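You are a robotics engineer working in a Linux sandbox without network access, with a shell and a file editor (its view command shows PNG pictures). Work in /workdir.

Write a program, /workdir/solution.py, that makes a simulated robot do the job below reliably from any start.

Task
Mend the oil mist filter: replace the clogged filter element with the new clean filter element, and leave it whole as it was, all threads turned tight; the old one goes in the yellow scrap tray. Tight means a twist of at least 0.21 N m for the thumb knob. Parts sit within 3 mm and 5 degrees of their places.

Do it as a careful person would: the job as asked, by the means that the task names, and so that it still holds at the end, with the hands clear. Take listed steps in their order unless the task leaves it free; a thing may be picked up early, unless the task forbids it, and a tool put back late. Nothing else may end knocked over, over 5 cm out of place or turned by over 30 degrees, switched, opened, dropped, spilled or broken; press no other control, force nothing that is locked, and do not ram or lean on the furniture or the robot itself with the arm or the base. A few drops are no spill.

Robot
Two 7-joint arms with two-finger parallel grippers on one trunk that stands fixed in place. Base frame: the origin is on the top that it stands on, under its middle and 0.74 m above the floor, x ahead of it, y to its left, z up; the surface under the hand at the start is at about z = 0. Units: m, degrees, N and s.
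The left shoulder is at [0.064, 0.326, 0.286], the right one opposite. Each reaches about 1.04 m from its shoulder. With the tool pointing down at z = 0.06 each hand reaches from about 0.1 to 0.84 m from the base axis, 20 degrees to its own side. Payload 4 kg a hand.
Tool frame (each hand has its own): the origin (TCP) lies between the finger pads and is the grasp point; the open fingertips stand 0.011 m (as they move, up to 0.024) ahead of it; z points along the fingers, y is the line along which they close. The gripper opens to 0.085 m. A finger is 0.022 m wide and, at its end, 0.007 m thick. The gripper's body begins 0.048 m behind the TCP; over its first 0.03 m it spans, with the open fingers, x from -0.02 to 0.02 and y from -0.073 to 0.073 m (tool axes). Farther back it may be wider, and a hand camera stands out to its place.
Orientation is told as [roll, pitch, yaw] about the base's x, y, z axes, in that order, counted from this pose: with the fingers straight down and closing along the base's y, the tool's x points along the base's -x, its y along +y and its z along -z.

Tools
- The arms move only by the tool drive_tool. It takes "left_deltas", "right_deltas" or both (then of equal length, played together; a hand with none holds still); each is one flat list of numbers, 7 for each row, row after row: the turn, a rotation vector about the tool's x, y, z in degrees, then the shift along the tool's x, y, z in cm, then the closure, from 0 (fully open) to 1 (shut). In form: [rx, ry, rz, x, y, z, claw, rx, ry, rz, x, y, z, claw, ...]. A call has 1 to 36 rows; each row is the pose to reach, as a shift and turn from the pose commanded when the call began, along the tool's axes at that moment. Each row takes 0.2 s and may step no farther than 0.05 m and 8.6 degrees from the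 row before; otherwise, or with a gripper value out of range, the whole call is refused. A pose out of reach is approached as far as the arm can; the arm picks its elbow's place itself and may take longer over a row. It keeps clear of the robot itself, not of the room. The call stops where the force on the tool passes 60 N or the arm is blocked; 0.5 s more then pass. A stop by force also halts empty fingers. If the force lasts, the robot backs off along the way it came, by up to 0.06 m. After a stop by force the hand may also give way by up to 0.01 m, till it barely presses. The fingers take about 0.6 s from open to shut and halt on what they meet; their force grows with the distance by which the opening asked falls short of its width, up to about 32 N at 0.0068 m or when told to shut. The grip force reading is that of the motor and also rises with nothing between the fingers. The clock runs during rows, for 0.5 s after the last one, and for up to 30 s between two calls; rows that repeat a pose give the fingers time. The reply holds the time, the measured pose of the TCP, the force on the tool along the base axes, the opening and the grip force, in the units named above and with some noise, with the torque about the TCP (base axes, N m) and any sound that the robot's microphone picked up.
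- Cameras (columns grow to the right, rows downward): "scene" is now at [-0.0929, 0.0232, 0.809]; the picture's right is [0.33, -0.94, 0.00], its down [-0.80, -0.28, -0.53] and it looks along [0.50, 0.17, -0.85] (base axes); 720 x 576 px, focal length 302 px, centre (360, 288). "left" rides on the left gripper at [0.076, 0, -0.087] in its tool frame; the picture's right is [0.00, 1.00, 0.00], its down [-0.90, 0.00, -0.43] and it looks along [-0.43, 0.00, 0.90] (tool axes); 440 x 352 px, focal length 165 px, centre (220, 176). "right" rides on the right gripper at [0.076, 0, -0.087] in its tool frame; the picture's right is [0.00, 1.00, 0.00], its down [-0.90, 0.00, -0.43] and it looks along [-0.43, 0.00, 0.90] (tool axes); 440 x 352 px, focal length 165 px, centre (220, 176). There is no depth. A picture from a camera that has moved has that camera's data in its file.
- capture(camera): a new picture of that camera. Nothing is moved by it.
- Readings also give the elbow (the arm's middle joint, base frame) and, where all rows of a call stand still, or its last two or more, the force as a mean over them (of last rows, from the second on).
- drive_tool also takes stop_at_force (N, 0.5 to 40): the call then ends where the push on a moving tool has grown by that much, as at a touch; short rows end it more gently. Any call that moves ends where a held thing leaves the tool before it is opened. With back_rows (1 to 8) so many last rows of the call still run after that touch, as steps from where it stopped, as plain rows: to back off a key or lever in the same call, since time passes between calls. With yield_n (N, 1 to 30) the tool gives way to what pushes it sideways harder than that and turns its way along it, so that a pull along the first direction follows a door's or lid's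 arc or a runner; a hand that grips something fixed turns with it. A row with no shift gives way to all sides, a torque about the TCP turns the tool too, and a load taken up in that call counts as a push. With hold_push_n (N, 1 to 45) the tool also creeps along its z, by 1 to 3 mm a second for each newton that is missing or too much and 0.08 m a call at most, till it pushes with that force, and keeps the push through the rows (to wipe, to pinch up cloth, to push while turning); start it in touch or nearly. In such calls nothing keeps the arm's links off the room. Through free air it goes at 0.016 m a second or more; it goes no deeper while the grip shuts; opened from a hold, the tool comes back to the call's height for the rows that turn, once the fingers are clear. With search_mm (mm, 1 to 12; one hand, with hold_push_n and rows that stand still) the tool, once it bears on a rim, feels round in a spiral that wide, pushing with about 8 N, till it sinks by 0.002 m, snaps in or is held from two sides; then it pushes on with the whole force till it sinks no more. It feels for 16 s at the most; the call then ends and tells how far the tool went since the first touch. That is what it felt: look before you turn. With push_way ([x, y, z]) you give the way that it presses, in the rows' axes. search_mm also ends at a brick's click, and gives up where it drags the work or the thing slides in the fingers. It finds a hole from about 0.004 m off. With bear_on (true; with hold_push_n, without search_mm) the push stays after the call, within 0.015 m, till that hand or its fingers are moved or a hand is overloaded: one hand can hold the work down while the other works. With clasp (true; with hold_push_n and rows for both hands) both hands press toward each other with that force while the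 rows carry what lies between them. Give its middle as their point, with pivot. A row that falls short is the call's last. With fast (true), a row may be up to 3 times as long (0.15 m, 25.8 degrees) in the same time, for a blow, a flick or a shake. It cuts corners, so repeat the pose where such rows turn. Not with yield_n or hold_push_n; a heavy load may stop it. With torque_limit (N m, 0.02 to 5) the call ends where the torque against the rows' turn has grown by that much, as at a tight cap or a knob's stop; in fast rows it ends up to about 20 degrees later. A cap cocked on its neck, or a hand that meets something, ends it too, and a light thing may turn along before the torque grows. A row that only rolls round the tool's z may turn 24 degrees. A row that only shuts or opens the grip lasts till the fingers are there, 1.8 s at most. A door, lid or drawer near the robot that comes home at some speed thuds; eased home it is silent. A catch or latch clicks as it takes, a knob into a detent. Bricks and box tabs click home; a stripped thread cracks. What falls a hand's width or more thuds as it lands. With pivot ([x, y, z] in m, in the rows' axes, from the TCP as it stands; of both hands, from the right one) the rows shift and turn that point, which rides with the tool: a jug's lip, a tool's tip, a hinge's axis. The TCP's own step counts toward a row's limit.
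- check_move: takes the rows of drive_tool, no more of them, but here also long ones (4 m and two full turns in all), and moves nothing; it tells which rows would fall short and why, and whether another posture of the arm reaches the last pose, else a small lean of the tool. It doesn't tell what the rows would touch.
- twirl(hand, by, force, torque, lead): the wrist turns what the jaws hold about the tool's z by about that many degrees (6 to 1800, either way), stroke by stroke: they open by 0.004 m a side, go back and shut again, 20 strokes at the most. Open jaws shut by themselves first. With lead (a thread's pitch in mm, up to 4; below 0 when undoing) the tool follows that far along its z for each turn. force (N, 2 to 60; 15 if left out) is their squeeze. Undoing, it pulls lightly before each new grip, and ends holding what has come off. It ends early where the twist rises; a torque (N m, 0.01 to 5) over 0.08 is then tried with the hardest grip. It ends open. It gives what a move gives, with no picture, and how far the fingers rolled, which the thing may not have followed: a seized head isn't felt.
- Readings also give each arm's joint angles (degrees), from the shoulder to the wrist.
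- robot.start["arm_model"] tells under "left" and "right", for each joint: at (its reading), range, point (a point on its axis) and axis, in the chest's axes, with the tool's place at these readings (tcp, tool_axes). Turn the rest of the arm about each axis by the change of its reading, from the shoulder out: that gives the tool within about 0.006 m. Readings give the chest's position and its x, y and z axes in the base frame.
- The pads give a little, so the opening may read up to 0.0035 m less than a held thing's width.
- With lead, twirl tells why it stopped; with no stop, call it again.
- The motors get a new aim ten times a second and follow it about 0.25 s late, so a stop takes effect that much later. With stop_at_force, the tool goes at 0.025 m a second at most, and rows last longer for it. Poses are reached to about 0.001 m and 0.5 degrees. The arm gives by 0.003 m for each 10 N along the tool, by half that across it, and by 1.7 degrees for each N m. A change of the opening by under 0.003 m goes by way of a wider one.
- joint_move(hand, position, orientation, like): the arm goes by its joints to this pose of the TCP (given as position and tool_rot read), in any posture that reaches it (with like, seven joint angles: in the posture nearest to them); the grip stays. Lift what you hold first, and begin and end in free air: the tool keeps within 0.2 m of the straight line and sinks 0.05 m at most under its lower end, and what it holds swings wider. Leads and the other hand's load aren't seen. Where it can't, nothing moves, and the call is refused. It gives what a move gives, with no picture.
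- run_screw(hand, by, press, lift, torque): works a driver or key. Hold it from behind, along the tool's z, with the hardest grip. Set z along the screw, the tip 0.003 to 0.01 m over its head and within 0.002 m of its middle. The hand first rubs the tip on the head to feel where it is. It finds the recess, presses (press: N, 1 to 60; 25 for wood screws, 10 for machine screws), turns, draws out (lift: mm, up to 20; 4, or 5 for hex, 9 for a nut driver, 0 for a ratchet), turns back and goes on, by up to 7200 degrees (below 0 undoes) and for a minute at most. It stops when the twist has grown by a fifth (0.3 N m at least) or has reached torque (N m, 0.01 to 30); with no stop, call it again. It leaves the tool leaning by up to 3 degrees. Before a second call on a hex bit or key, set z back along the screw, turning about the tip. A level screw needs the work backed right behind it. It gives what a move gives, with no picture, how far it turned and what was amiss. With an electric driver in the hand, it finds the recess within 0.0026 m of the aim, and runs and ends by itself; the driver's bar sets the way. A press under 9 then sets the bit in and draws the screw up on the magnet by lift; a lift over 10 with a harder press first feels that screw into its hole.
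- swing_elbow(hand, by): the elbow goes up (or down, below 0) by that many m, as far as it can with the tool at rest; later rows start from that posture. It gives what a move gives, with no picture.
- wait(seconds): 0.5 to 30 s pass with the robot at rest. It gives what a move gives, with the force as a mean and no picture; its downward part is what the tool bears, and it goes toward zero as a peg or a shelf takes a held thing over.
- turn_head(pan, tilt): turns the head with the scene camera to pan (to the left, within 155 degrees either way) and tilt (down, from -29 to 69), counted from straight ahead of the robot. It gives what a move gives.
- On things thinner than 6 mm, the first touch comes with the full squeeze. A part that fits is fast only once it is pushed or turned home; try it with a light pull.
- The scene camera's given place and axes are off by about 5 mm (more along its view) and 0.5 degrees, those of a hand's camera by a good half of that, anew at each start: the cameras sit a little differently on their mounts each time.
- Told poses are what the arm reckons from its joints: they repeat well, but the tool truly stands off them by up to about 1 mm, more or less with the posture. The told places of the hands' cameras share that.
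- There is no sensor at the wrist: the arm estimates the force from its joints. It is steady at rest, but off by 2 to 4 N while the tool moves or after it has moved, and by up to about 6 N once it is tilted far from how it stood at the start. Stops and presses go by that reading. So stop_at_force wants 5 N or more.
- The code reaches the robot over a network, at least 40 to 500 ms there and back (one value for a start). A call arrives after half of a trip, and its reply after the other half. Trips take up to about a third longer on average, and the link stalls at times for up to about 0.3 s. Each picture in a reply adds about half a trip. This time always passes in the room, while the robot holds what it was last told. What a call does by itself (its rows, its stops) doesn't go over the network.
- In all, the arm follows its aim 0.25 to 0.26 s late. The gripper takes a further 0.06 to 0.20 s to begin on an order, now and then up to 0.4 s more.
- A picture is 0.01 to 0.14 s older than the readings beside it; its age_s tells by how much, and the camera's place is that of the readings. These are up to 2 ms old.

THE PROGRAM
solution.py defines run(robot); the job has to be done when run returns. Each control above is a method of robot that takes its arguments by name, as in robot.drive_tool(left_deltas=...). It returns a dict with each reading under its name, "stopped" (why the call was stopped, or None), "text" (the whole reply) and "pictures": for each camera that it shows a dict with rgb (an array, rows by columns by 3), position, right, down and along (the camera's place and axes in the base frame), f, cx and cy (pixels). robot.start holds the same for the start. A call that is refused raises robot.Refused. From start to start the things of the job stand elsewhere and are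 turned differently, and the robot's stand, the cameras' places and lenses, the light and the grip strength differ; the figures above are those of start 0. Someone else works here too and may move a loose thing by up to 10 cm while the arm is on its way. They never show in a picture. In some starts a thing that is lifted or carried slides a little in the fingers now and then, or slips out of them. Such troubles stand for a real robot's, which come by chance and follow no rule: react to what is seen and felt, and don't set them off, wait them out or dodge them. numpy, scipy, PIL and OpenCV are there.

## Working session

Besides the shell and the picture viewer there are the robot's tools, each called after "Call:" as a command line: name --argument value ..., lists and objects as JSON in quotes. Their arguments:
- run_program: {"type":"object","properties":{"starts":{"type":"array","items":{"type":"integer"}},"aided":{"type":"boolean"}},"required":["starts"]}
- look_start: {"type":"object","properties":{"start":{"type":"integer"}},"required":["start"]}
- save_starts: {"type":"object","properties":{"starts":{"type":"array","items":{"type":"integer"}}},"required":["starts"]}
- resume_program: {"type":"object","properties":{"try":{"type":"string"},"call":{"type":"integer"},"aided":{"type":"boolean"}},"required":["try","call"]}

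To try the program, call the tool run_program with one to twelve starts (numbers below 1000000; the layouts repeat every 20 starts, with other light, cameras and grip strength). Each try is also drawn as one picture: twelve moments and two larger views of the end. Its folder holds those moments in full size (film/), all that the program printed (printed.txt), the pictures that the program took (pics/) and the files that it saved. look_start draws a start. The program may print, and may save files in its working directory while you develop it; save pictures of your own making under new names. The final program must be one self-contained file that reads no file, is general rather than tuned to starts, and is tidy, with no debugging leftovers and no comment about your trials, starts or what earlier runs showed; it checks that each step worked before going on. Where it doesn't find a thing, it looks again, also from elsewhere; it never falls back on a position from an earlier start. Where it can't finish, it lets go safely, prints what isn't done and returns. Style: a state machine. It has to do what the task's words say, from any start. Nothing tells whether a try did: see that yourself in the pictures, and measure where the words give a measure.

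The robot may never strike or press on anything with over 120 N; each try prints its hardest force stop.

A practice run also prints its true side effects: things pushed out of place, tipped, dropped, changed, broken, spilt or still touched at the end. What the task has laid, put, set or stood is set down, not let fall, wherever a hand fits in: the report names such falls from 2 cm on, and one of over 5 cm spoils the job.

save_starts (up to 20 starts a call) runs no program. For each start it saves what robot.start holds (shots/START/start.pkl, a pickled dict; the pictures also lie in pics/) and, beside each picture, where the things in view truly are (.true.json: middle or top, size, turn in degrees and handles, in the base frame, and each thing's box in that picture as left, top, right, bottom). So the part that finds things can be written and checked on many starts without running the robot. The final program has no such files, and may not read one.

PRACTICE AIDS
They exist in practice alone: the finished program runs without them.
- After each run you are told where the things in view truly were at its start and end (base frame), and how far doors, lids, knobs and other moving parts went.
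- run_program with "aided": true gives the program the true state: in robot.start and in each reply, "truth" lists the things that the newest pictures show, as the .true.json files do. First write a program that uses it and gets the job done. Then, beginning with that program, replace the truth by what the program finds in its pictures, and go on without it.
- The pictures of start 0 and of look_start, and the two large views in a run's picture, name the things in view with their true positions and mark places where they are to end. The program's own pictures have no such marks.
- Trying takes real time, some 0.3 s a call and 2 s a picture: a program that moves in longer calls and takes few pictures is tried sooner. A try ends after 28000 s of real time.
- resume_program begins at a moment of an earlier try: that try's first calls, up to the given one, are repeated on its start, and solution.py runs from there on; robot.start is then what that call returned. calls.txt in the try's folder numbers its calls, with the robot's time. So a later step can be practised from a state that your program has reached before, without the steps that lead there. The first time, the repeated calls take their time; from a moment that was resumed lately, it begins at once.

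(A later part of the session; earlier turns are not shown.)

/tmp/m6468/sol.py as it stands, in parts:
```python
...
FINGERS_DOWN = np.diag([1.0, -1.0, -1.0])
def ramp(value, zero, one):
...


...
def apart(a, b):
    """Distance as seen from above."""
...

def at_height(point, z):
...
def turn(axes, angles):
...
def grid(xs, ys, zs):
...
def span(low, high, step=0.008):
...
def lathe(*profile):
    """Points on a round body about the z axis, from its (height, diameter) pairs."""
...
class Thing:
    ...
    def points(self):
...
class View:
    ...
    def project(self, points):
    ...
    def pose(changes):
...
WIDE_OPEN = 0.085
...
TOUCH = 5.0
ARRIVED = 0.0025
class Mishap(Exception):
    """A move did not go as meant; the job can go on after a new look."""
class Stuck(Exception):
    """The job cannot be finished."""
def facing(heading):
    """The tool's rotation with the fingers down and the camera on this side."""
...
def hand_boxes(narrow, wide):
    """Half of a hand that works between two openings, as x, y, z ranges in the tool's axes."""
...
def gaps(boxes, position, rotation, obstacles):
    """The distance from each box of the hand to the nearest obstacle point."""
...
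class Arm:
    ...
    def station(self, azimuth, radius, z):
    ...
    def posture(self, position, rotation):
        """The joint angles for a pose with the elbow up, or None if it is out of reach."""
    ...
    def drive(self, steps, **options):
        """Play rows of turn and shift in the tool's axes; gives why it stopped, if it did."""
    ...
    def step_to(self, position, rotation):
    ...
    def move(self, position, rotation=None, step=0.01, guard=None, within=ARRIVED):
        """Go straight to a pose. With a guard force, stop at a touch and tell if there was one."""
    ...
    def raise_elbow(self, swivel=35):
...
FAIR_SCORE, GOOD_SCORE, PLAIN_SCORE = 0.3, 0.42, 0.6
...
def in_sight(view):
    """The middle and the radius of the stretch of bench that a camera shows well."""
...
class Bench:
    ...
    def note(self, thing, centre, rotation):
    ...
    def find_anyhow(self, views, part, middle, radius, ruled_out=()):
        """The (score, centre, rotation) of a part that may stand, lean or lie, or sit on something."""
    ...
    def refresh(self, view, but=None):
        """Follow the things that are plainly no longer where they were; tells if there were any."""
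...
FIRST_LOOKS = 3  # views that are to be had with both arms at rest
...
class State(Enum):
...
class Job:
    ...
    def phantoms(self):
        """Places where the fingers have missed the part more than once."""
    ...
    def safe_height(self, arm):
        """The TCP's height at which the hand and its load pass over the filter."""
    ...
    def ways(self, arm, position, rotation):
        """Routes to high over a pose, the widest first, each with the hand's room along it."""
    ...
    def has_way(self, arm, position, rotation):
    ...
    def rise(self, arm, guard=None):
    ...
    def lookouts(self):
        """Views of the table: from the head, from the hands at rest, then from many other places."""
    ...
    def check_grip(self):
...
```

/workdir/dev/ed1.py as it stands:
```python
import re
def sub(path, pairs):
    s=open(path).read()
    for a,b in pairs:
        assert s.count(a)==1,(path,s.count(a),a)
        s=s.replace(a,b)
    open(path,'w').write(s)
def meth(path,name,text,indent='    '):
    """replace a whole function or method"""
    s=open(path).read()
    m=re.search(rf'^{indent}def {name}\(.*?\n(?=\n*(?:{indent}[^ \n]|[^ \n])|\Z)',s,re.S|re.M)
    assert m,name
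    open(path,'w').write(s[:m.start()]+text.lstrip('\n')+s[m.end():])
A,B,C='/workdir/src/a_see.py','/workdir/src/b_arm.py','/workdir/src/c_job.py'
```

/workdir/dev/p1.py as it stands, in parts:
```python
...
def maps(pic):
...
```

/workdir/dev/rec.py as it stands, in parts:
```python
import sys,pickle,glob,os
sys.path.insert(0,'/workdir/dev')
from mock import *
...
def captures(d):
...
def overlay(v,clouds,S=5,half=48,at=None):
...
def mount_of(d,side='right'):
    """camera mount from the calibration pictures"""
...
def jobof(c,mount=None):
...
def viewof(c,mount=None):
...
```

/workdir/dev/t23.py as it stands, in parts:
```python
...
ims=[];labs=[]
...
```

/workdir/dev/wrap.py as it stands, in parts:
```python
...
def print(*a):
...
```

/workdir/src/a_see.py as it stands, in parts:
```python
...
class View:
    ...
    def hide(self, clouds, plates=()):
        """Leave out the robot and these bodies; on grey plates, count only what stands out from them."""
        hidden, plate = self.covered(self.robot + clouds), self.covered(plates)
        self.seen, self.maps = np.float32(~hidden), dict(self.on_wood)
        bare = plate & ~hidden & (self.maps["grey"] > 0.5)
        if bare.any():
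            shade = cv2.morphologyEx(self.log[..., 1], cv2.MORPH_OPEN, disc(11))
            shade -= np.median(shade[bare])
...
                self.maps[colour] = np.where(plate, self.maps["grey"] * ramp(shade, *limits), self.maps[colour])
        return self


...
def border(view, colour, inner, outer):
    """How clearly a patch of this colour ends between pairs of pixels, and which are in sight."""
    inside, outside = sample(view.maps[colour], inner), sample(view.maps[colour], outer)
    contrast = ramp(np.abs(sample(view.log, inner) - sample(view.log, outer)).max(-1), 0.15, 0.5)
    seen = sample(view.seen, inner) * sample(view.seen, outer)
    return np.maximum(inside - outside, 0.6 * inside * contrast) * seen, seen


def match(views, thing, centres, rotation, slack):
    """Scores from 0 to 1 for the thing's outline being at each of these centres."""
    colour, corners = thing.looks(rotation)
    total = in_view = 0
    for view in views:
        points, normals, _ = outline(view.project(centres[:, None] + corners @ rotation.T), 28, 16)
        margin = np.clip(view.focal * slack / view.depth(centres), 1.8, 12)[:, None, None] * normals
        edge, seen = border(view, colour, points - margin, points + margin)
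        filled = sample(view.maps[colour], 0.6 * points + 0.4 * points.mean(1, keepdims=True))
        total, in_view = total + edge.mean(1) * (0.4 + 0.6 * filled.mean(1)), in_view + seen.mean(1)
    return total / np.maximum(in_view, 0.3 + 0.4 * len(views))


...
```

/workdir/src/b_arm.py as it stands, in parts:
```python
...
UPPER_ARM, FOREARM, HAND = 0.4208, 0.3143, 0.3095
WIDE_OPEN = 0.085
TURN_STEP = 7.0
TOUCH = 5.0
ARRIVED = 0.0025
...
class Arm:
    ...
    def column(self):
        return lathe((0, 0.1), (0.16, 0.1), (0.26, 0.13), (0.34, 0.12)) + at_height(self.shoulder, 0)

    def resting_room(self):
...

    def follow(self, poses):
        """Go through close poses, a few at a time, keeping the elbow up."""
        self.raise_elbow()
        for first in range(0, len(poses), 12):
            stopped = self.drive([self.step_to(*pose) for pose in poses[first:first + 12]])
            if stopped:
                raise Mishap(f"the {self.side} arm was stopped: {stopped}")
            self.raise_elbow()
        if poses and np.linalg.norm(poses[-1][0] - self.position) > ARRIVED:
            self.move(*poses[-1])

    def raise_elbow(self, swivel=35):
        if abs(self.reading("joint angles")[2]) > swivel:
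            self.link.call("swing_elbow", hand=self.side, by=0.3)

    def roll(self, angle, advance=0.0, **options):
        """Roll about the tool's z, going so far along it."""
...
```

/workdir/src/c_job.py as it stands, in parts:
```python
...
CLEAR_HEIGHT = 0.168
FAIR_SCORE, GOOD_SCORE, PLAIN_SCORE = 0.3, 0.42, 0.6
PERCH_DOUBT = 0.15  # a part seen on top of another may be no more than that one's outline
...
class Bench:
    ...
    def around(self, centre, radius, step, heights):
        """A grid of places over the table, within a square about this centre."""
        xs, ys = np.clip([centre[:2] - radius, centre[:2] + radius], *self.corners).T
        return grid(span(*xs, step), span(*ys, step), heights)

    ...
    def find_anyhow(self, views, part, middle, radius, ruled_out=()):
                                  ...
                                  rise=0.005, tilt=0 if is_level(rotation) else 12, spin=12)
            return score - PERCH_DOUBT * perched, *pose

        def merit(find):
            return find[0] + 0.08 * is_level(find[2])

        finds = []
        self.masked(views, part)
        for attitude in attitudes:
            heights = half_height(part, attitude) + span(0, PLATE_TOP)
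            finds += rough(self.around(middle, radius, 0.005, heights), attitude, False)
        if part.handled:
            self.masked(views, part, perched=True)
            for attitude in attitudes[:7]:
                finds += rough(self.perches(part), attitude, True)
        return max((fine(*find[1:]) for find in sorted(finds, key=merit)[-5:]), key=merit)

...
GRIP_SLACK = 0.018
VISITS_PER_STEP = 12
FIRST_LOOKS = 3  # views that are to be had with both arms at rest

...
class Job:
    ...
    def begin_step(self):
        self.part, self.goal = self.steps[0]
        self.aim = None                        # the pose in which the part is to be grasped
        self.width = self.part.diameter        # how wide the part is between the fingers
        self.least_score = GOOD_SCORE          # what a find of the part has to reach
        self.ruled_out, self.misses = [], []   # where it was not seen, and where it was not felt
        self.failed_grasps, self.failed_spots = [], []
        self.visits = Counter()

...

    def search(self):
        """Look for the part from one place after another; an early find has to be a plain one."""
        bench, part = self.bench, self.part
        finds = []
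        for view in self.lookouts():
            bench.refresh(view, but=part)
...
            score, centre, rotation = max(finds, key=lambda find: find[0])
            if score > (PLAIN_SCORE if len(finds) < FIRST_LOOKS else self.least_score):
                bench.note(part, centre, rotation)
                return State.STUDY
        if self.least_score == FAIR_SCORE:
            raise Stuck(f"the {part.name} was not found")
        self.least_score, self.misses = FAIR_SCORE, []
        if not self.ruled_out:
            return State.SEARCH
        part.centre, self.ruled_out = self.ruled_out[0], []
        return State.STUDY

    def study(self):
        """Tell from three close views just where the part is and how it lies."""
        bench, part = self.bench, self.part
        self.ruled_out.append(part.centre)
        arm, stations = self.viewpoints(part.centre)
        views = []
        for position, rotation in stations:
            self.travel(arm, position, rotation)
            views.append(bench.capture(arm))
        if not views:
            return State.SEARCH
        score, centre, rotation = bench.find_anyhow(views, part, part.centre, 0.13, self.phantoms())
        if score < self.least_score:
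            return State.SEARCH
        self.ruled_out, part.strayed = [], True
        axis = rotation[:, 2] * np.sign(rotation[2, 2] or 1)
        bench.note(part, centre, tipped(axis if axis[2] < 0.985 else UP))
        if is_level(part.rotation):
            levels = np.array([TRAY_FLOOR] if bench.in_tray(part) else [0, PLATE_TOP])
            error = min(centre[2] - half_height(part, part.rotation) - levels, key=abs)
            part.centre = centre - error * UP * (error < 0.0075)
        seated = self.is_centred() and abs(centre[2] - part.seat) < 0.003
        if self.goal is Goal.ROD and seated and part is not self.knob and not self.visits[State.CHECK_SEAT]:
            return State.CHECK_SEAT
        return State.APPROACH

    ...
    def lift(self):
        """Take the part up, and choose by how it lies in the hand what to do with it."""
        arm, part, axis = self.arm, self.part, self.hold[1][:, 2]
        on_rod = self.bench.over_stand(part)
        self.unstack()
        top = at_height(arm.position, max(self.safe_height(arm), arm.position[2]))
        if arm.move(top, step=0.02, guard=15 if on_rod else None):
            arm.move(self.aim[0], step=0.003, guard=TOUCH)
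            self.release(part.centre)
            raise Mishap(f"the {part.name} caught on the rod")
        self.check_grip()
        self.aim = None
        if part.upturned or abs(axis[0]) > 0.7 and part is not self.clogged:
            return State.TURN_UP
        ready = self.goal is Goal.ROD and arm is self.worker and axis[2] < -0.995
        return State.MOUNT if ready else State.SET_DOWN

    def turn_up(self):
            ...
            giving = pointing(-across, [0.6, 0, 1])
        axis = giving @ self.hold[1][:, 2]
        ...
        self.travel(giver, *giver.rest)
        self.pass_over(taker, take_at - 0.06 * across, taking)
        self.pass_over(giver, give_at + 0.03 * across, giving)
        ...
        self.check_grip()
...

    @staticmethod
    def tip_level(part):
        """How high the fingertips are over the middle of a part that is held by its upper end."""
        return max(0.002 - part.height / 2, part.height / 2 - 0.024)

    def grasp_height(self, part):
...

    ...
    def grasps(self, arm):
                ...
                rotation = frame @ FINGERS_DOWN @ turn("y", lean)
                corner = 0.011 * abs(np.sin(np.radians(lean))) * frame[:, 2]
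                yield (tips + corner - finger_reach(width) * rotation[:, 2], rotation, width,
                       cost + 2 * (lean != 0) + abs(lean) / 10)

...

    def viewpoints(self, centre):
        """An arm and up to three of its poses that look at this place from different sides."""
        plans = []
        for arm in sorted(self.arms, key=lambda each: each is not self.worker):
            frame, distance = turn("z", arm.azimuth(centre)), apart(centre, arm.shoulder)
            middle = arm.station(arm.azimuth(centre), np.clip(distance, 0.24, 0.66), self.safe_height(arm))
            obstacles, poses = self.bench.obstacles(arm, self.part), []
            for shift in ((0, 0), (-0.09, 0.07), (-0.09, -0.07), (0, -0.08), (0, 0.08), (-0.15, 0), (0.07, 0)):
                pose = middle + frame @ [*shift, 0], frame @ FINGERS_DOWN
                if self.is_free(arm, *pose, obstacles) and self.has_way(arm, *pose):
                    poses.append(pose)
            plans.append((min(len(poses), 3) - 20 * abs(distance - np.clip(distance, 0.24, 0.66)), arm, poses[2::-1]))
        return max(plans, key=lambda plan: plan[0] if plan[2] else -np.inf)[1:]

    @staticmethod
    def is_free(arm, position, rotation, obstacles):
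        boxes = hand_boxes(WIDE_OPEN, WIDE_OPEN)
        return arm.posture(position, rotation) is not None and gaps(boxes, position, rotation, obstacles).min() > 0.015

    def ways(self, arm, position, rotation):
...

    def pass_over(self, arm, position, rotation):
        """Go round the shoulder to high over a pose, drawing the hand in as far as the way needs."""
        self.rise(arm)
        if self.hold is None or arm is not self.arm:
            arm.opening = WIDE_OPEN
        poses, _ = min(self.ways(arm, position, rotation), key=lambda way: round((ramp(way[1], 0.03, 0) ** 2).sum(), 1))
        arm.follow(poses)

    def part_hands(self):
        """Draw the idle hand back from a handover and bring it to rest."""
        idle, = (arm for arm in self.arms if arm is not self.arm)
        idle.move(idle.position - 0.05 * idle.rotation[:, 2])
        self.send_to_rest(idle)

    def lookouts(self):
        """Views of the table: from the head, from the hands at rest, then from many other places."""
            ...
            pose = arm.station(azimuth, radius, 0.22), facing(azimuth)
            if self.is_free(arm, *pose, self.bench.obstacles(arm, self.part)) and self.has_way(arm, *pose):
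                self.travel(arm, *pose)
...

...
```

View /workdir/v/a.png

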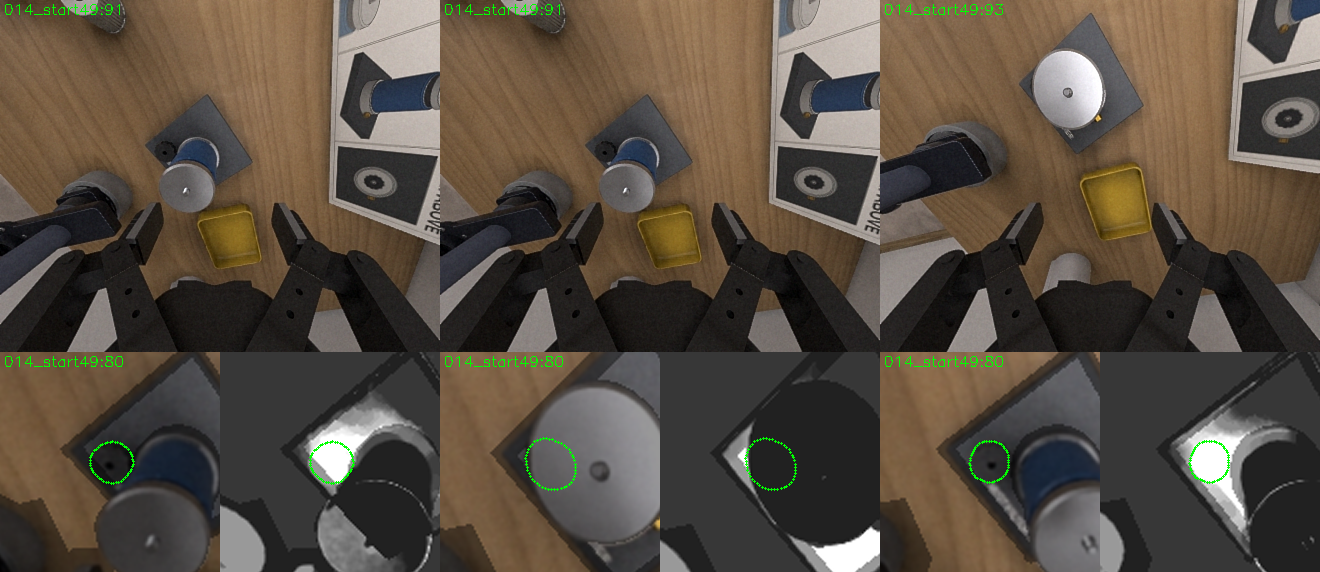

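```bash
cd /workdir; cat > /tmp/e.py <<'E'
import sys;sys.path.insert(0,'/workdir/dev')
from ed1 import *
sub(A,[('''            for colour, limits in {"dark": (-0.05, -0.3), "pale": (0.1, 0.35), "light": (0.1, 0.35)}.items():
                self.maps[colour] = np.where(plate, self.maps["grey"] * ramp(shade, *limits), self.maps[colour])
''','''            darker, lighter = np.maximum(-4 * shade, 0), ramp(shade, 0.1, 0.35)
            for colour, degree in (("dark", darker), ("pale", lighter), ("light", lighter)):
                self.maps[colour] = np.where(plate, self.maps["grey"] * degree, self.maps[colour])
'''),
("    return np.maximum(inside - outside, 0.6 * inside * contrast) * seen, seen","    return np.clip(inside - outside, 0.6 * np.minimum(inside, 1) * contrast, 1) * seen, seen"),
("0.6 * points + 0.4 * points.mean(1, keepdims=True))\n","0.6 * points + 0.4 * points.mean(1, keepdims=True)).clip(0, 1)\n")])
meth(B,'follow','''
    def follow(self, poses):
        """Go through close poses, a few at a time, keeping the elbow up; tells if it got there."""
        self.raise_elbow()
        for first in range(0, len(poses), 12):
            stretch = poses[first:first + 12]
            stopped = self.drive([self.step_to(*pose) for pose in stretch])
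            if stopped:
                raise Mishap(f"the {self.side} arm was stopped: {stopped}")
            self.raise_elbow()
            if np.linalg.norm(stretch[-1][0] - self.position) > 0.015:
                return False
        if poses and np.linalg.norm(poses[-1][0] - self.position) > ARRIVED:
            self.move(*poses[-1])
        return True
''')
meth(C,'pass_over','''
    def pass_over(self, arm, position, rotation):
        """Go round the shoulder to high over a pose, drawing the hand in as far as the way needs."""
        def tightness(way):
            return round((ramp(way[1], 0.03, 0) ** 2 + 5 * (way[1] < 0.002)).sum(), 1)

        self.rise(arm)
        if self.hold is None or arm is not self.arm:
            arm.opening = WIDE_OPEN
        for widest in (0, 2, 4):
            poses, _ = min(list(self.ways(arm, position, rotation))[widest:], key=tightness)
            if arm.follow(poses):
                return
        raise Mishap(f"the {arm.side} arm found no way")
''')
meth(C,'search','''
    def search(self):
        """Look for the part from one place after another; failing that, take up the best faint find."""
        bench, part = self.bench, self.part
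        finds = []
        for view in self.lookouts() if len(self.ruled_out) < 5 else ():
            bench.refresh(view, but=part)
            finds.append(bench.find_anyhow([view], part, *in_sight(view), self.ruled_out + self.phantoms()))
            score, centre, rotation = max(finds, key=lambda find: find[0])
            if score > (PLAIN_SCORE if len(finds) < FIRST_LOOKS else GOOD_SCORE):
                bench.note(part, centre, rotation)
                return State.STUDY
        if self.least_score == FAINT_SCORE or not self.faint_finds + finds:
            raise Stuck(f"the {part.name} was not found")
        bench.note(part, *max(self.faint_finds + finds, key=lambda find: find[0])[1:])
        self.least_score, self.ruled_out, self.misses = FAINT_SCORE, [], []
        return State.STUDY
''')
meth(C,'viewpoints','''
    def viewpoints(self, centre):
        """An arm and up to three of its poses that look at this place from different sides."""
        def behind_filter(pose):
            sight = np.linspace(centre, (centre + pose[0] + pose[1] @ CAMERA) / 2, 8)
            distances = apart(sight, self.bench.stand.centre)
            return distances[0] > 0.035 > distances.min()

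        plans = []
        for arm in sorted(self.arms, key=lambda each: each is not self.worker):
            azimuth, radius = arm.azimuth(centre), np.clip(apart(centre, arm.shoulder), 0.24, 0.66)
            middle = arm.station(azimuth, radius, self.safe_height(arm))
            obstacles = self.bench.obstacles(arm, self.part)
            poses = [(middle + turn("z", azimuth) @ [*shift, 0], facing(azimuth)) for shift in VIEW_SHIFTS]
            poses = [pose for pose in sorted(poses, key=behind_filter) if self.can_visit(arm, *pose, obstacles)]
            merit = min(len(poses), 3) - 20 * round(apart(middle, centre), 3) if poses else -np.inf
            plans.append((merit, arm, poses[2::-1]))
        return max(plans, key=lambda plan: plan[0])[1:]
''')
sub(C,[('''    @staticmethod
    def is_free(arm, position, rotation, obstacles):
        boxes = hand_boxes(WIDE_OPEN, WIDE_OPEN)
        return arm.posture(position, rotation) is not None and gaps(boxes, position, rotation, obstacles).min() > 0.015
''','''    def can_visit(self, arm, position, rotation, obstacles):
        return (arm.posture(position, rotation) is not None
                and gaps(hand_boxes(WIDE_OPEN, WIDE_OPEN), position, rotation, obstacles).min() > 0.015
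                and self.has_way(arm, position, rotation))
'''),
("if self.is_free(arm, *pose, self.bench.obstacles(arm, self.part)) and self.has_way(arm, *pose):","if self.can_visit(arm, *pose, self.bench.obstacles(arm, self.part)):"),
("FAIR_SCORE, GOOD_SCORE, PLAIN_SCORE = 0.3, 0.42, 0.6","FAINT_SCORE, FAIR_SCORE, GOOD_SCORE, PLAIN_SCORE = 0.22, 0.3, 0.42, 0.6"),
("VISITS_PER_STEP = 12\n","VISITS_PER_STEP = 16\nVIEW_SHIFTS = (0, 0), (-0.09, 0.07), (-0.09, -0.07), (0, -0.08), (0, 0.08), (-0.15, 0), (0.07, 0)\n"),
('''        if score < self.least_score:
            return State.SEARCH
''','''        if score < self.least_score:
            self.faint_finds.append((score + 0.05 * len(views), centre, rotation))
            return State.SEARCH
'''),
("        self.failed_grasps, self.failed_spots = [], []\n","        self.faint_finds, self.failed_grasps, self.failed_spots = [], [], []\n"),
("np.clip([centre[:2] - radius, centre[:2] + radius], *self.corners).T","np.clip([centre[:2] - radius, centre[:2] + radius], *self.corners + [[0.012], [-0.012]]).T"),
('''        for attitude in attitudes:
            heights =''','''        for attitude in attitudes if len(views) > 1 else filter(is_level, attitudes):
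            heights ='''),
('''                corner = 0.011 * abs(np.sin(np.radians(lean))) * frame[:, 2]
''','''                slant = np.sin(np.radians(lean))
                corner = frame @ [0.014 * slant, 0, 0.011 * abs(slant)]
'''),
('''            arm.move(self.aim[0], step=0.003, guard=TOUCH)
''','''            self.check_grip()
            arm.move(self.aim[0], step=0.003, guard=TOUCH)
''')])
sub(B,[("WIDE_OPEN = 0.085\n","WIDE_OPEN = 0.085\nCAMERA = np.array([0.076, 0.0, -0.087])\n"),
('''        return lathe((0, 0.1), (0.16, 0.1), (0.26, 0.13), (0.34, 0.12)) + at_height(self.shoulder, 0)
''','''        socket = grid([-0.062], span(-0.028, 0.028), span(0.01, 0.08))
        body = lathe((0, 0.1), (0.16, 0.1), (0.26, 0.13), (0.34, 0.12))
        return np.concatenate([body, socket]) + at_height(self.shoulder, 0)
''')])
E
python /tmp/e.py; export OMP_NUM_THREADS=1; python -W ignore dev/t23.py 014_start49:80 013_start29:485; cp v/a.png v/b.png; cat > dev/t26.py <<'E'
from t21 import *
print((FINGERS_DOWN@turn('y',30))[:,2])
d='runs/014_start45';m=mount_of(d);ims=[]
for c in captures(d):
    if c[0] in(286,288,291):
        j=jobof(c,m);v=viewof(c,m);f=at_height(j.arms[1].shoulder,0)
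        ims.append(overlay(v,[grid([-.062],[-.028,.028],[.01,.08])+f,lathe((0,.1),(.001,.1))+f],S=3,half=73.34,at=v.project(f+[-.04,0,.03]))[:440,:440]) if 0 else ims.append(cv2.resize(overlay(v,[grid([-.062],[-.028,.028],[.01,.08])+f,lathe((0,.1),(.001,.1))+f],S=3,half=73,at=v.project(f+[-.04,0,.03])),(440,440)))
cv2.imwrite('v/a.png',np.vstack([np.hstack(ims),cv2.imread('v/b.png')]))
E
python -W ignore dev/t26.py
```

```text
014_start49:80 thumb knob 0.78 [  1.   -0.5 -16.1] [0.5 0.9 0. ] 0 [0.68, 0.22, 0.75] [4, 92, 1]
013_start29:485 thumb knob 0.71 [ 4.2  0.1 -4.4] [-1.   0.1  0. ] 180 [0.68, 0.21, 0.71] [4, 75, 5]
[ 0.5  0.  -0.9]
```

View /workdir/v/a.png

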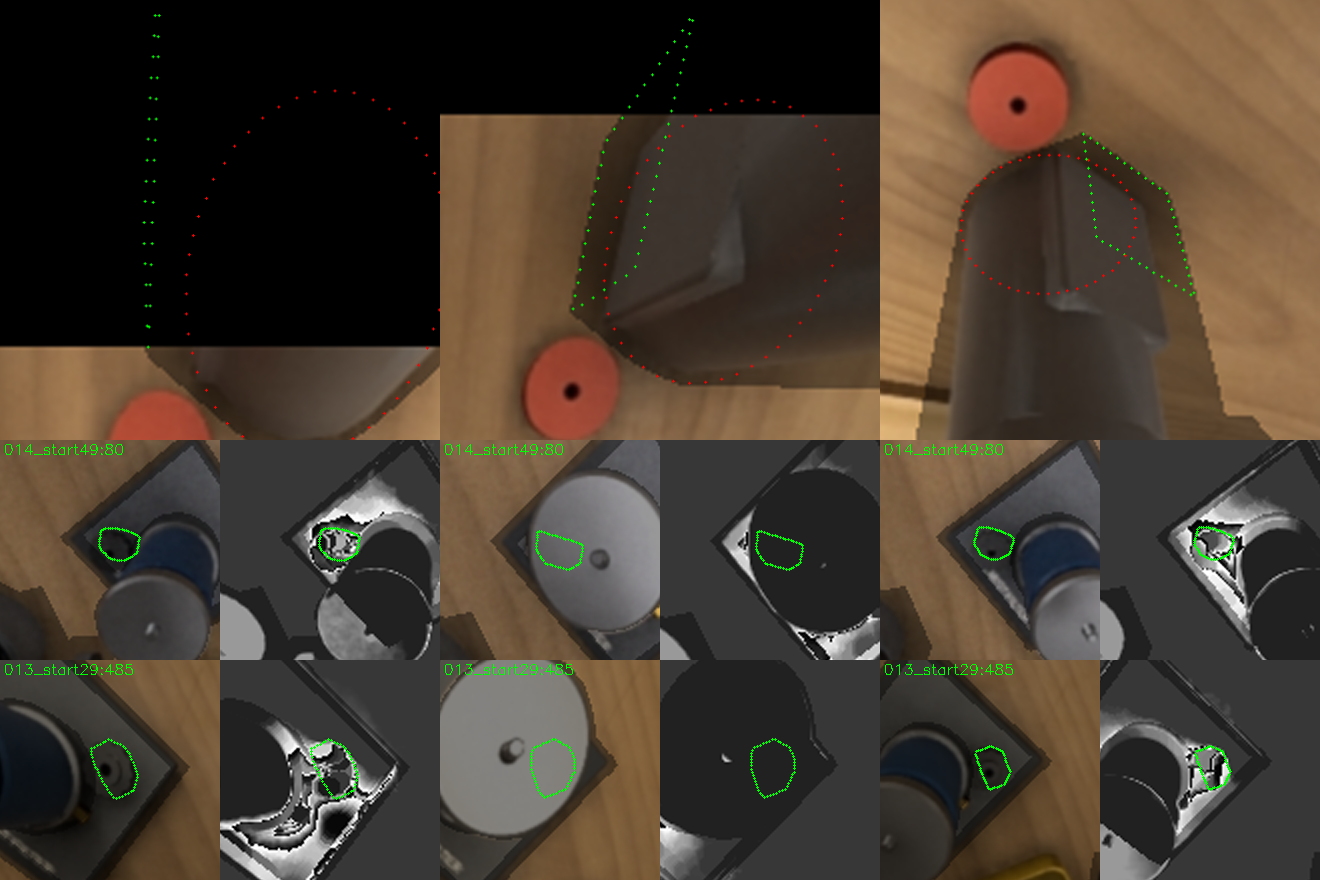

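```bash
cd /workdir; ls; wc src/*.py; cat src/a_see.py
```

```text
__pycache__
dev
old
pics
runs
shots
solution.py
src
start0
v
  373  1900 16364 src/a_see.py
  234  1205 10661 src/b_arm.py
  975  5191 48300 src/c_job.py
 1582  8296 75325 total
"""Replace the element of the oil mist filter.

The filter is a stack of round parts on a threaded rod. They are taken off one by one and set on
the table, the clogged element goes in the scrap tray, and the stack is built up again around the
clean element. Lengths are in metres, angles in degrees, places in the robot's base frame.
"""
from collections import Counter
from enum import Enum, auto

import cv2
import numpy as np
from scipy.optimize import least_squares
from scipy.spatial import ConvexHull, cKDTree
from scipy.spatial.transform import Rotation

# ---------------------------------------------------------------------------------- geometry

UP = np.array([0.0, 0.0, 1.0])
FINGERS_DOWN = np.diag([1.0, -1.0, -1.0])


def ramp(value, zero, one):
    return np.clip((value - zero) / (one - zero), 0, 1)


def unit(vectors):
    return vectors / np.maximum(np.linalg.norm(vectors, axis=-1, keepdims=True), 1e-9)


def bearing(vector):
    return np.degrees(np.arctan2(vector[1], vector[0]))


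def apart(a, b):
    """Distance as seen from above."""
    return np.linalg.norm((a - b)[..., :2], axis=-1)


def at_height(point, z):
    return np.array([point[0], point[1], z])


def turn(axes, angles):
    return Rotation.from_euler(axes, angles, degrees=True).as_matrix()


def from_rotvec(vector):
    return Rotation.from_rotvec(vector, degrees=True).as_matrix()


def to_rotvec(matrix):
    return Rotation.from_matrix(matrix).as_rotvec(degrees=True)


def tipped(axis):
    """The smallest rotation that takes the vertical to this axis."""
    angle = np.degrees(np.arctan2(np.hypot(axis[0], axis[1]), axis[2]))
    return turn("zyz", [-bearing(axis), angle, bearing(axis)])


def pointing(z_axis, x_side):
    """The rotation with this z axis whose x axis is towards that side."""
    y_axis = unit(np.cross(z_axis, x_side))
    return np.c_[np.cross(y_axis, z_axis), y_axis, z_axis]


def on_end(rotation):
    return abs(rotation[2, 2]) > 0.7


def grid(xs, ys, zs):
    return np.stack(np.meshgrid(xs, ys, zs, indexing="ij"), -1).reshape(-1, 3).astype(float)


def span(low, high, step=0.008):
    return np.linspace(low, high, int(np.ceil(abs(high - low) / step - 1e-6)) + 1)


def lathe(*profile):
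    """Points on a round body about the z axis, from its (height, diameter) pairs."""
    heights, diameters = np.array(profile).T
    zs = np.union1d(heights, span(heights[0], heights[-1]))[:, None]
    radii = np.interp(zs, heights, diameters) / 2
    angles = np.linspace(0, 2 * np.pi, 24, endpoint=False)
    rings = np.broadcast_arrays(radii * np.cos(angles), radii * np.sin(angles), zs)
    return np.stack(rings, -1).reshape(-1, 3)


def tube(start, end, diameter):
    length = np.linalg.norm(np.subtract(end, start))
    return lathe((0, diameter), (length, diameter)) @ tipped(np.subtract(end, start)).T + start


# ------------------------------------------------------------------------------------ things

PLATE_TOP = 0.016
ROD_TOP = 0.145
TRAY_FLOOR = 0.004


class Thing:
    """A convex body of known shape and colour, and where it was last seen."""

    def __init__(self, name, colour, cloud):
        self.name, self.colour, self.cloud = name, colour, cloud
        self.corners = cloud[ConvexHull(cloud).vertices]
        self.centre, self.rotation = None, np.eye(3)

    def points(self):
        return self.cloud @ self.rotation.T + self.centre

    def looks(self, rotation):
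        """The colour and the corners of the patch by which it is known in this attitude."""
        return self.colour, self.corners


class Part(Thing):
    """A round part of the filter; seat is the height of its middle in the whole filter."""

    def __init__(self, name, colour, *profile, ledge=None):
        self.ledge = ledge    # between these radii it has a step on its underside only
        self.height = profile[-1][0] - profile[0][0]
        self.seat = profile[0][0] + self.height / 2
        self.diameter = max(diameter for _, diameter in profile)
        self.handled = False  # it has been lifted
        self.resting = False  # it was last set down, not dropped
        self.strayed = False  # it has had to be looked for, so it may be either way up
        self.upturned = False
        super().__init__(name, colour, lathe(*profile) - self.seat * UP)


class CloggedElement(Part):
    """Its caps have the colour of the table, so it is known by its dark bore or by its pleats."""

    def looks(self, rotation):
        if on_end(rotation):
            return "black", lathe((np.sign(rotation[2, 2]) * self.height / 2, 0.019))
        pleats = lathe((-0.023, 0.038), (0.023, 0.038))
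        return self.colour, pleats[(pleats @ rotation[2] > -0.008) & (abs(pleats[:, 2]) > 0.02)]


def make_parts():
    """The clean element, then the filter's parts from the bottom up."""
    return (
        Part("clean filter element", "pale", (0.046, 0.042), (0.102, 0.042)),
        CloggedElement("clogged filter element", "brown", (0.046, 0.042), (0.102, 0.042)),
        Part("seal disc", "red", (0.102, 0.043), (0.1065, 0.044), (0.111, 0.043)),
        Part("filter housing", "blue", (0.040, 0.058), (0.114, 0.058), (0.116, 0.054), ledge=(0.023, 0.0285)),
        Part("charcoal disc", "dark", (0.116, 0.049), (0.131, 0.050), (0.132, 0.049)),
        Part("vent hood", "light", (0.126, 0.044), (0.135, 0.058), (0.137, 0.0545), ledge=(0.021, 0.0285)),
        Part("thumb knob", "dark", (0.137, 0.018), (0.1437, 0.031), (0.156, 0.031), ledge=(0.0055, 0.0125)),
    )


def make_furniture():
    """The plate of the filter's stand, the scrap tray and the leaflet."""
    plate = grid(span(-0.065, 0.065), span(-0.065, 0.065), [0, PLATE_TOP])
    rim = np.concatenate([grid(span(-0.068, 0.068), [-0.055, 0.055], [0.003, 0.03]),
                          grid([-0.075, 0.075], span(-0.048, 0.048), [0.003, 0.03])])
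    sheet = grid([-0.096, -0.092], span(-0.212, 0.212, 0.015), span(0, 0.265, 0.015))
    sheet[:, 0] += 0.58 * sheet[:, 2]
    return (Thing("filter stand", "grey", plate), Thing("scrap tray", "yellow", rim),
            Thing("leaflet", "grey", sheet))


# ------------------------------------------------------------------------------------ seeing

def disc(width):
    return cv2.getStructuringElement(cv2.MORPH_ELLIPSE, (width, width))


class View:
    """One picture with its camera, a map for each colour, and a mask of what is hidden."""

    def __init__(self, picture, mount, robot):
        self.robot = robot
        self.told_position = np.array(picture["position"], float)
        self.told_axes = np.array([picture[key] for key in ("right", "down", "along")], float)
        self.focal = picture["f"]
        self.middle = np.array([picture["cx"], picture["cy"]]) - 0.5
        self.correct(mount)
        self.rgb = cv2.GaussianBlur(np.asarray(picture["rgb"]).astype(np.float32), (0, 0), 0.7)
        self.log = np.log(self.rgb + 6)
        self.on_wood = self.colour_maps()
        self.hide([])

    def colour_maps(self):
        """Colours are judged against the wooden top, which cancels exposure and colour cast."""
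        red, green, blue = self.log.transpose(2, 0, 1)
        features = np.stack([red - green, green - blue, green])
        wood = (abs(features[0] - 0.23) < 0.12) & (abs(features[1] - 0.37) < 0.15) & (green > 3.8)
        usual = np.median(features[:, wood], axis=1) if wood.any() else [0.23, 0.37, 4.8]
        redder, yellower, lighter = features - np.float32(usual)[:, None, None]
        cooler = -1.35 * redder - 2.2 * yellower
        blueness = ramp(cooler, 1.25, 1.7)
        grey = ramp(cooler, 0.25, 0.6) - blueness
        redness = ramp(redder - 0.3 * yellower, 0.2, 0.4)
        rusty = cv2.GaussianBlur(redder - 0.4 * yellower, (0, 0), 1.5)
        return {
            "grey": grey,
            "pale": grey * ramp(lighter, -1.3, -0.7),
            "light": grey * ramp(lighter, -0.55, -0.25),
            "dark": grey * ramp(lighter, 0.25, -0.1),
            "blue": blueness,
            "red": redness,
            "yellow": ramp(yellower - 1.5 * abs(redder), 0.08, 0.25) * ramp(lighter, -1.4, -1.0),
            "brown": ramp(rusty, 0.015, 0.045) * (1 - cv2.dilate(redness, disc(7))),
            "black": ramp(cooler, 0.8, 0.4) * ramp(lighter, -0.5, -1.0),
        }

    def correct(self, mount):
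        """Apply the camera's shift and turn on its mount."""
        self.position = self.told_position + mount[:3] @ self.told_axes
        self.axes = from_rotvec(mount[3:]) @ self.told_axes

    def depth(self, points):
        return (points - self.position) @ self.axes[2]

    def project(self, points):
        local = (points - self.position) @ self.axes.T
        return self.middle + self.focal * local[..., :2] / np.maximum(local[..., 2:], 0.01)

    def covered(self, clouds):
        """The pixels that these convex bodies cover."""
        mask = np.zeros(self.rgb.shape[:2], np.uint8)
        for cloud in clouds:
            ahead = cloud[self.depth(cloud) > 0.02]
            if len(ahead) > 2:
                cv2.fillConvexPoly(mask, cv2.convexHull(np.int32(np.round(self.project(ahead)))), 1)
        return mask > 0

    def hide(self, clouds, plates=()):
        """Leave out the robot and these bodies; on grey plates, count only what stands out from them."""
        hidden, plate = self.covered(self.robot + clouds), self.covered(plates)
        self.seen, self.maps = np.float32(~hidden), dict(self.on_wood)
        bare = plate & ~hidden & (self.maps["grey"] > 0.5)
        if bare.any():
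            shade = cv2.morphologyEx(self.log[..., 1], cv2.MORPH_OPEN, disc(11))
            shade -= np.median(shade[bare])
            darker, lighter = np.maximum(-4 * shade, 0), ramp(shade, 0.1, 0.35)
            for colour, degree in (("dark", darker), ("pale", lighter), ("light", lighter)):
                self.maps[colour] = np.where(plate, self.maps["grey"] * degree, self.maps[colour])
        return self


def sample(image, pixels):
    table = pixels.reshape(len(pixels), -1, 2).astype(np.float32)
    values = [cv2.remap(image, table[k:k + 30000], None, cv2.INTER_LINEAR)
              for k in range(0, len(table), 30000)]
    return np.concatenate(values).reshape(pixels.shape[:-1] + image.shape[2:])


def outline(pixels, count, sides):
    """Evenly spaced points round each set of pixels, their normals, and how they are mixed."""
    angles = np.linspace(0, 2 * np.pi, sides, endpoint=False)
    first = np.argmax(np.c_[np.cos(angles), np.sin(angles)] @ pixels.transpose(0, 2, 1), axis=2)
    second = np.roll(first, -1, axis=1)
    each = np.arange(len(pixels))[:, None]
    chords = pixels[each, second] - pixels[each, first]
    lengths = np.linalg.norm(chords, axis=2)
    ends = np.cumsum(lengths, axis=1)
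    along = ends[:, -1:] * (np.arange(count) + 0.5) / count
    side = each, np.minimum((ends[:, None, :] < along[:, :, None]).sum(2), sides - 1)
    share = (1 - (ends[side] - along) / np.maximum(lengths[side], 1e-9))[..., None]
    points = pixels[each, first[side]] + share * chords[side]
    return points, unit(chords[side][..., ::-1] * [1, -1]), (first[side], second[side], share)


def border(view, colour, inner, outer):
    """How clearly a patch of this colour ends between pairs of pixels, and which are in sight."""
    inside, outside = sample(view.maps[colour], inner), sample(view.maps[colour], outer)
    contrast = ramp(np.abs(sample(view.log, inner) - sample(view.log, outer)).max(-1), 0.15, 0.5)
    seen = sample(view.seen, inner) * sample(view.seen, outer)
    return np.clip(inside - outside, 0.6 * np.minimum(inside, 1) * contrast, 1) * seen, seen


def match(views, thing, centres, rotation, slack):
    """Scores from 0 to 1 for the thing's outline being at each of these centres."""
    colour, corners = thing.looks(rotation)
    total = in_view = 0
    for view in views:
        points, normals, _ = outline(view.project(centres[:, None] + corners @ rotation.T), 28, 16)
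        margin = np.clip(view.focal * slack / view.depth(centres), 1.8, 12)[:, None, None] * normals
        edge, seen = border(view, colour, points - margin, points + margin)
        filled = sample(view.maps[colour], 0.6 * points + 0.4 * points.mean(1, keepdims=True)).clip(0, 1)
        total, in_view = total + edge.mean(1) * (0.4 + 0.6 * filled.mean(1)), in_view + seen.mean(1)
    return total / np.maximum(in_view, 0.3 + 0.4 * len(views))


def search(views, thing, centres, rotations, slack, shortlist=1500):
    """The best (score, centre, rotation), trying the centres where the colour stands out most."""
    colour, corners = thing.looks(rotations[0])
    middles = centres + rotations[0] @ corners.mean(0)
    promise = 0
    for view in views:
        depth = max(np.median(view.depth(centres)), 0.1)
        size = max(int(view.focal * np.ptp(corners[:, 0]) / depth), 3)
        patches = view.maps[colour] * view.seen
        standing_out = cv2.blur(patches, (size, size)) - 0.8 * cv2.blur(patches, (3 * size, 3 * size))
        promise = promise + sample(standing_out, view.project(middles))
    centres = centres[np.argsort(-promise)[:shortlist]]
    best = (-1.0, None, None)
    for rotation in rotations:
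        scores = match(views, thing, centres, rotation, slack)
        if scores.max() > best[0]:
            best = scores.max(), centres[scores.argmax()], rotation
    return best


def edges_near(view, colour, corners, reach):
    """Find a body's true outline within reach pixels; gives the misfit of moved corners."""
    points, normals, mixing = outline(view.project(corners)[None], 120, 64)
    first, second, share = (item[0] for item in mixing)
    steps = np.arange(-reach, reach + 0.01, 0.25)

    def across(shift):
        return points[0][:, None] + (steps + shift)[:, None] * normals[0][:, None]

    edge, _ = border(view, colour, across(-2), across(2))
    slope = np.linalg.norm(sample(view.rgb, across(0.6)) - sample(view.rgb, across(-0.6)), axis=-1)
    best = np.argmax(edge ** 2 * np.sqrt(slope) * np.exp(-0.5 * (steps / reach) ** 2), axis=1)
    peak = (abs(steps - steps[best, None]) <= 1.5) * slope ** 3 + 1e-9
    targets = points[0] + (peak @ steps / peak.sum(1))[:, None] * normals[0]
    weights = edge[np.arange(len(best)), best] ** 2

    def misfit(moved):
        pixels = view.project(moved)
        gaps = ((pixels[first] * (1 - share) + pixels[second] * share - targets) * normals[0]).sum(1)
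        return weights * np.sign(gaps) * np.sqrt(np.log1p((4 * gaps / reach) ** 2))

    return misfit


def fit(model, spreads):
    """The changes, about as large as spreads, that lay a model's outlines on the pictures.

    model(changes) lists (view, colour, corners) for each outline.
    """
    spreads = np.array(spreads, float)
    scaled = np.zeros(len(spreads))
    for reach in (8, 4, 2.5, 2):
        misfits = [edges_near(*entry, reach) for entry in model(scaled * spreads)]

        def residuals(trial):
            entries = zip(misfits, model(trial * spreads))
            return np.concatenate([misfit(entry[2]) for misfit, entry in entries] + [2 * trial])

        scaled = least_squares(residuals, scaled, max_nfev=12).x
    return scaled * spreads


def refine(views, thing, centre, rotation, rise=0.0, tilt=0.0, spin=0.0):
    """A finer (score, centre, rotation); rise, tilt and spin tell how unsure these are."""
    colour, corners = thing.looks(rotation)

    def pose(changes):
        return centre + changes[:3], from_rotvec(changes[3:]) @ rotation

    def model(changes):
        place, attitude = pose(changes)
        return [(view, colour, corners @ attitude.T + place) for view in views]

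    place, attitude = pose(fit(model, [0.01, 0.01, rise, tilt, tilt, spin]))
    return match(views, thing, place[None], attitude, 0.002)[0], place, attitude


def shows_underside(view, part):
    """Whether the part's upper face brightens outward over its ledge, on the side far from the camera."""
    angles = np.radians(bearing(part.centre - view.position) + np.arange(-90, 91, 10))
    spokes = np.c_[np.cos(angles), np.sin(angles), 0 * angles][:, None] * span(*part.ledge, 0.0005)[:, None]
    face = (spokes + part.height / 2 * UP) @ tipped(part.rotation[:, 2]).T + part.centre
    blue = sample(view.log, view.project(face))[..., 2]
    return np.median((blue - np.minimum.accumulate(blue, axis=1)).max(axis=1)) > 0.11
```

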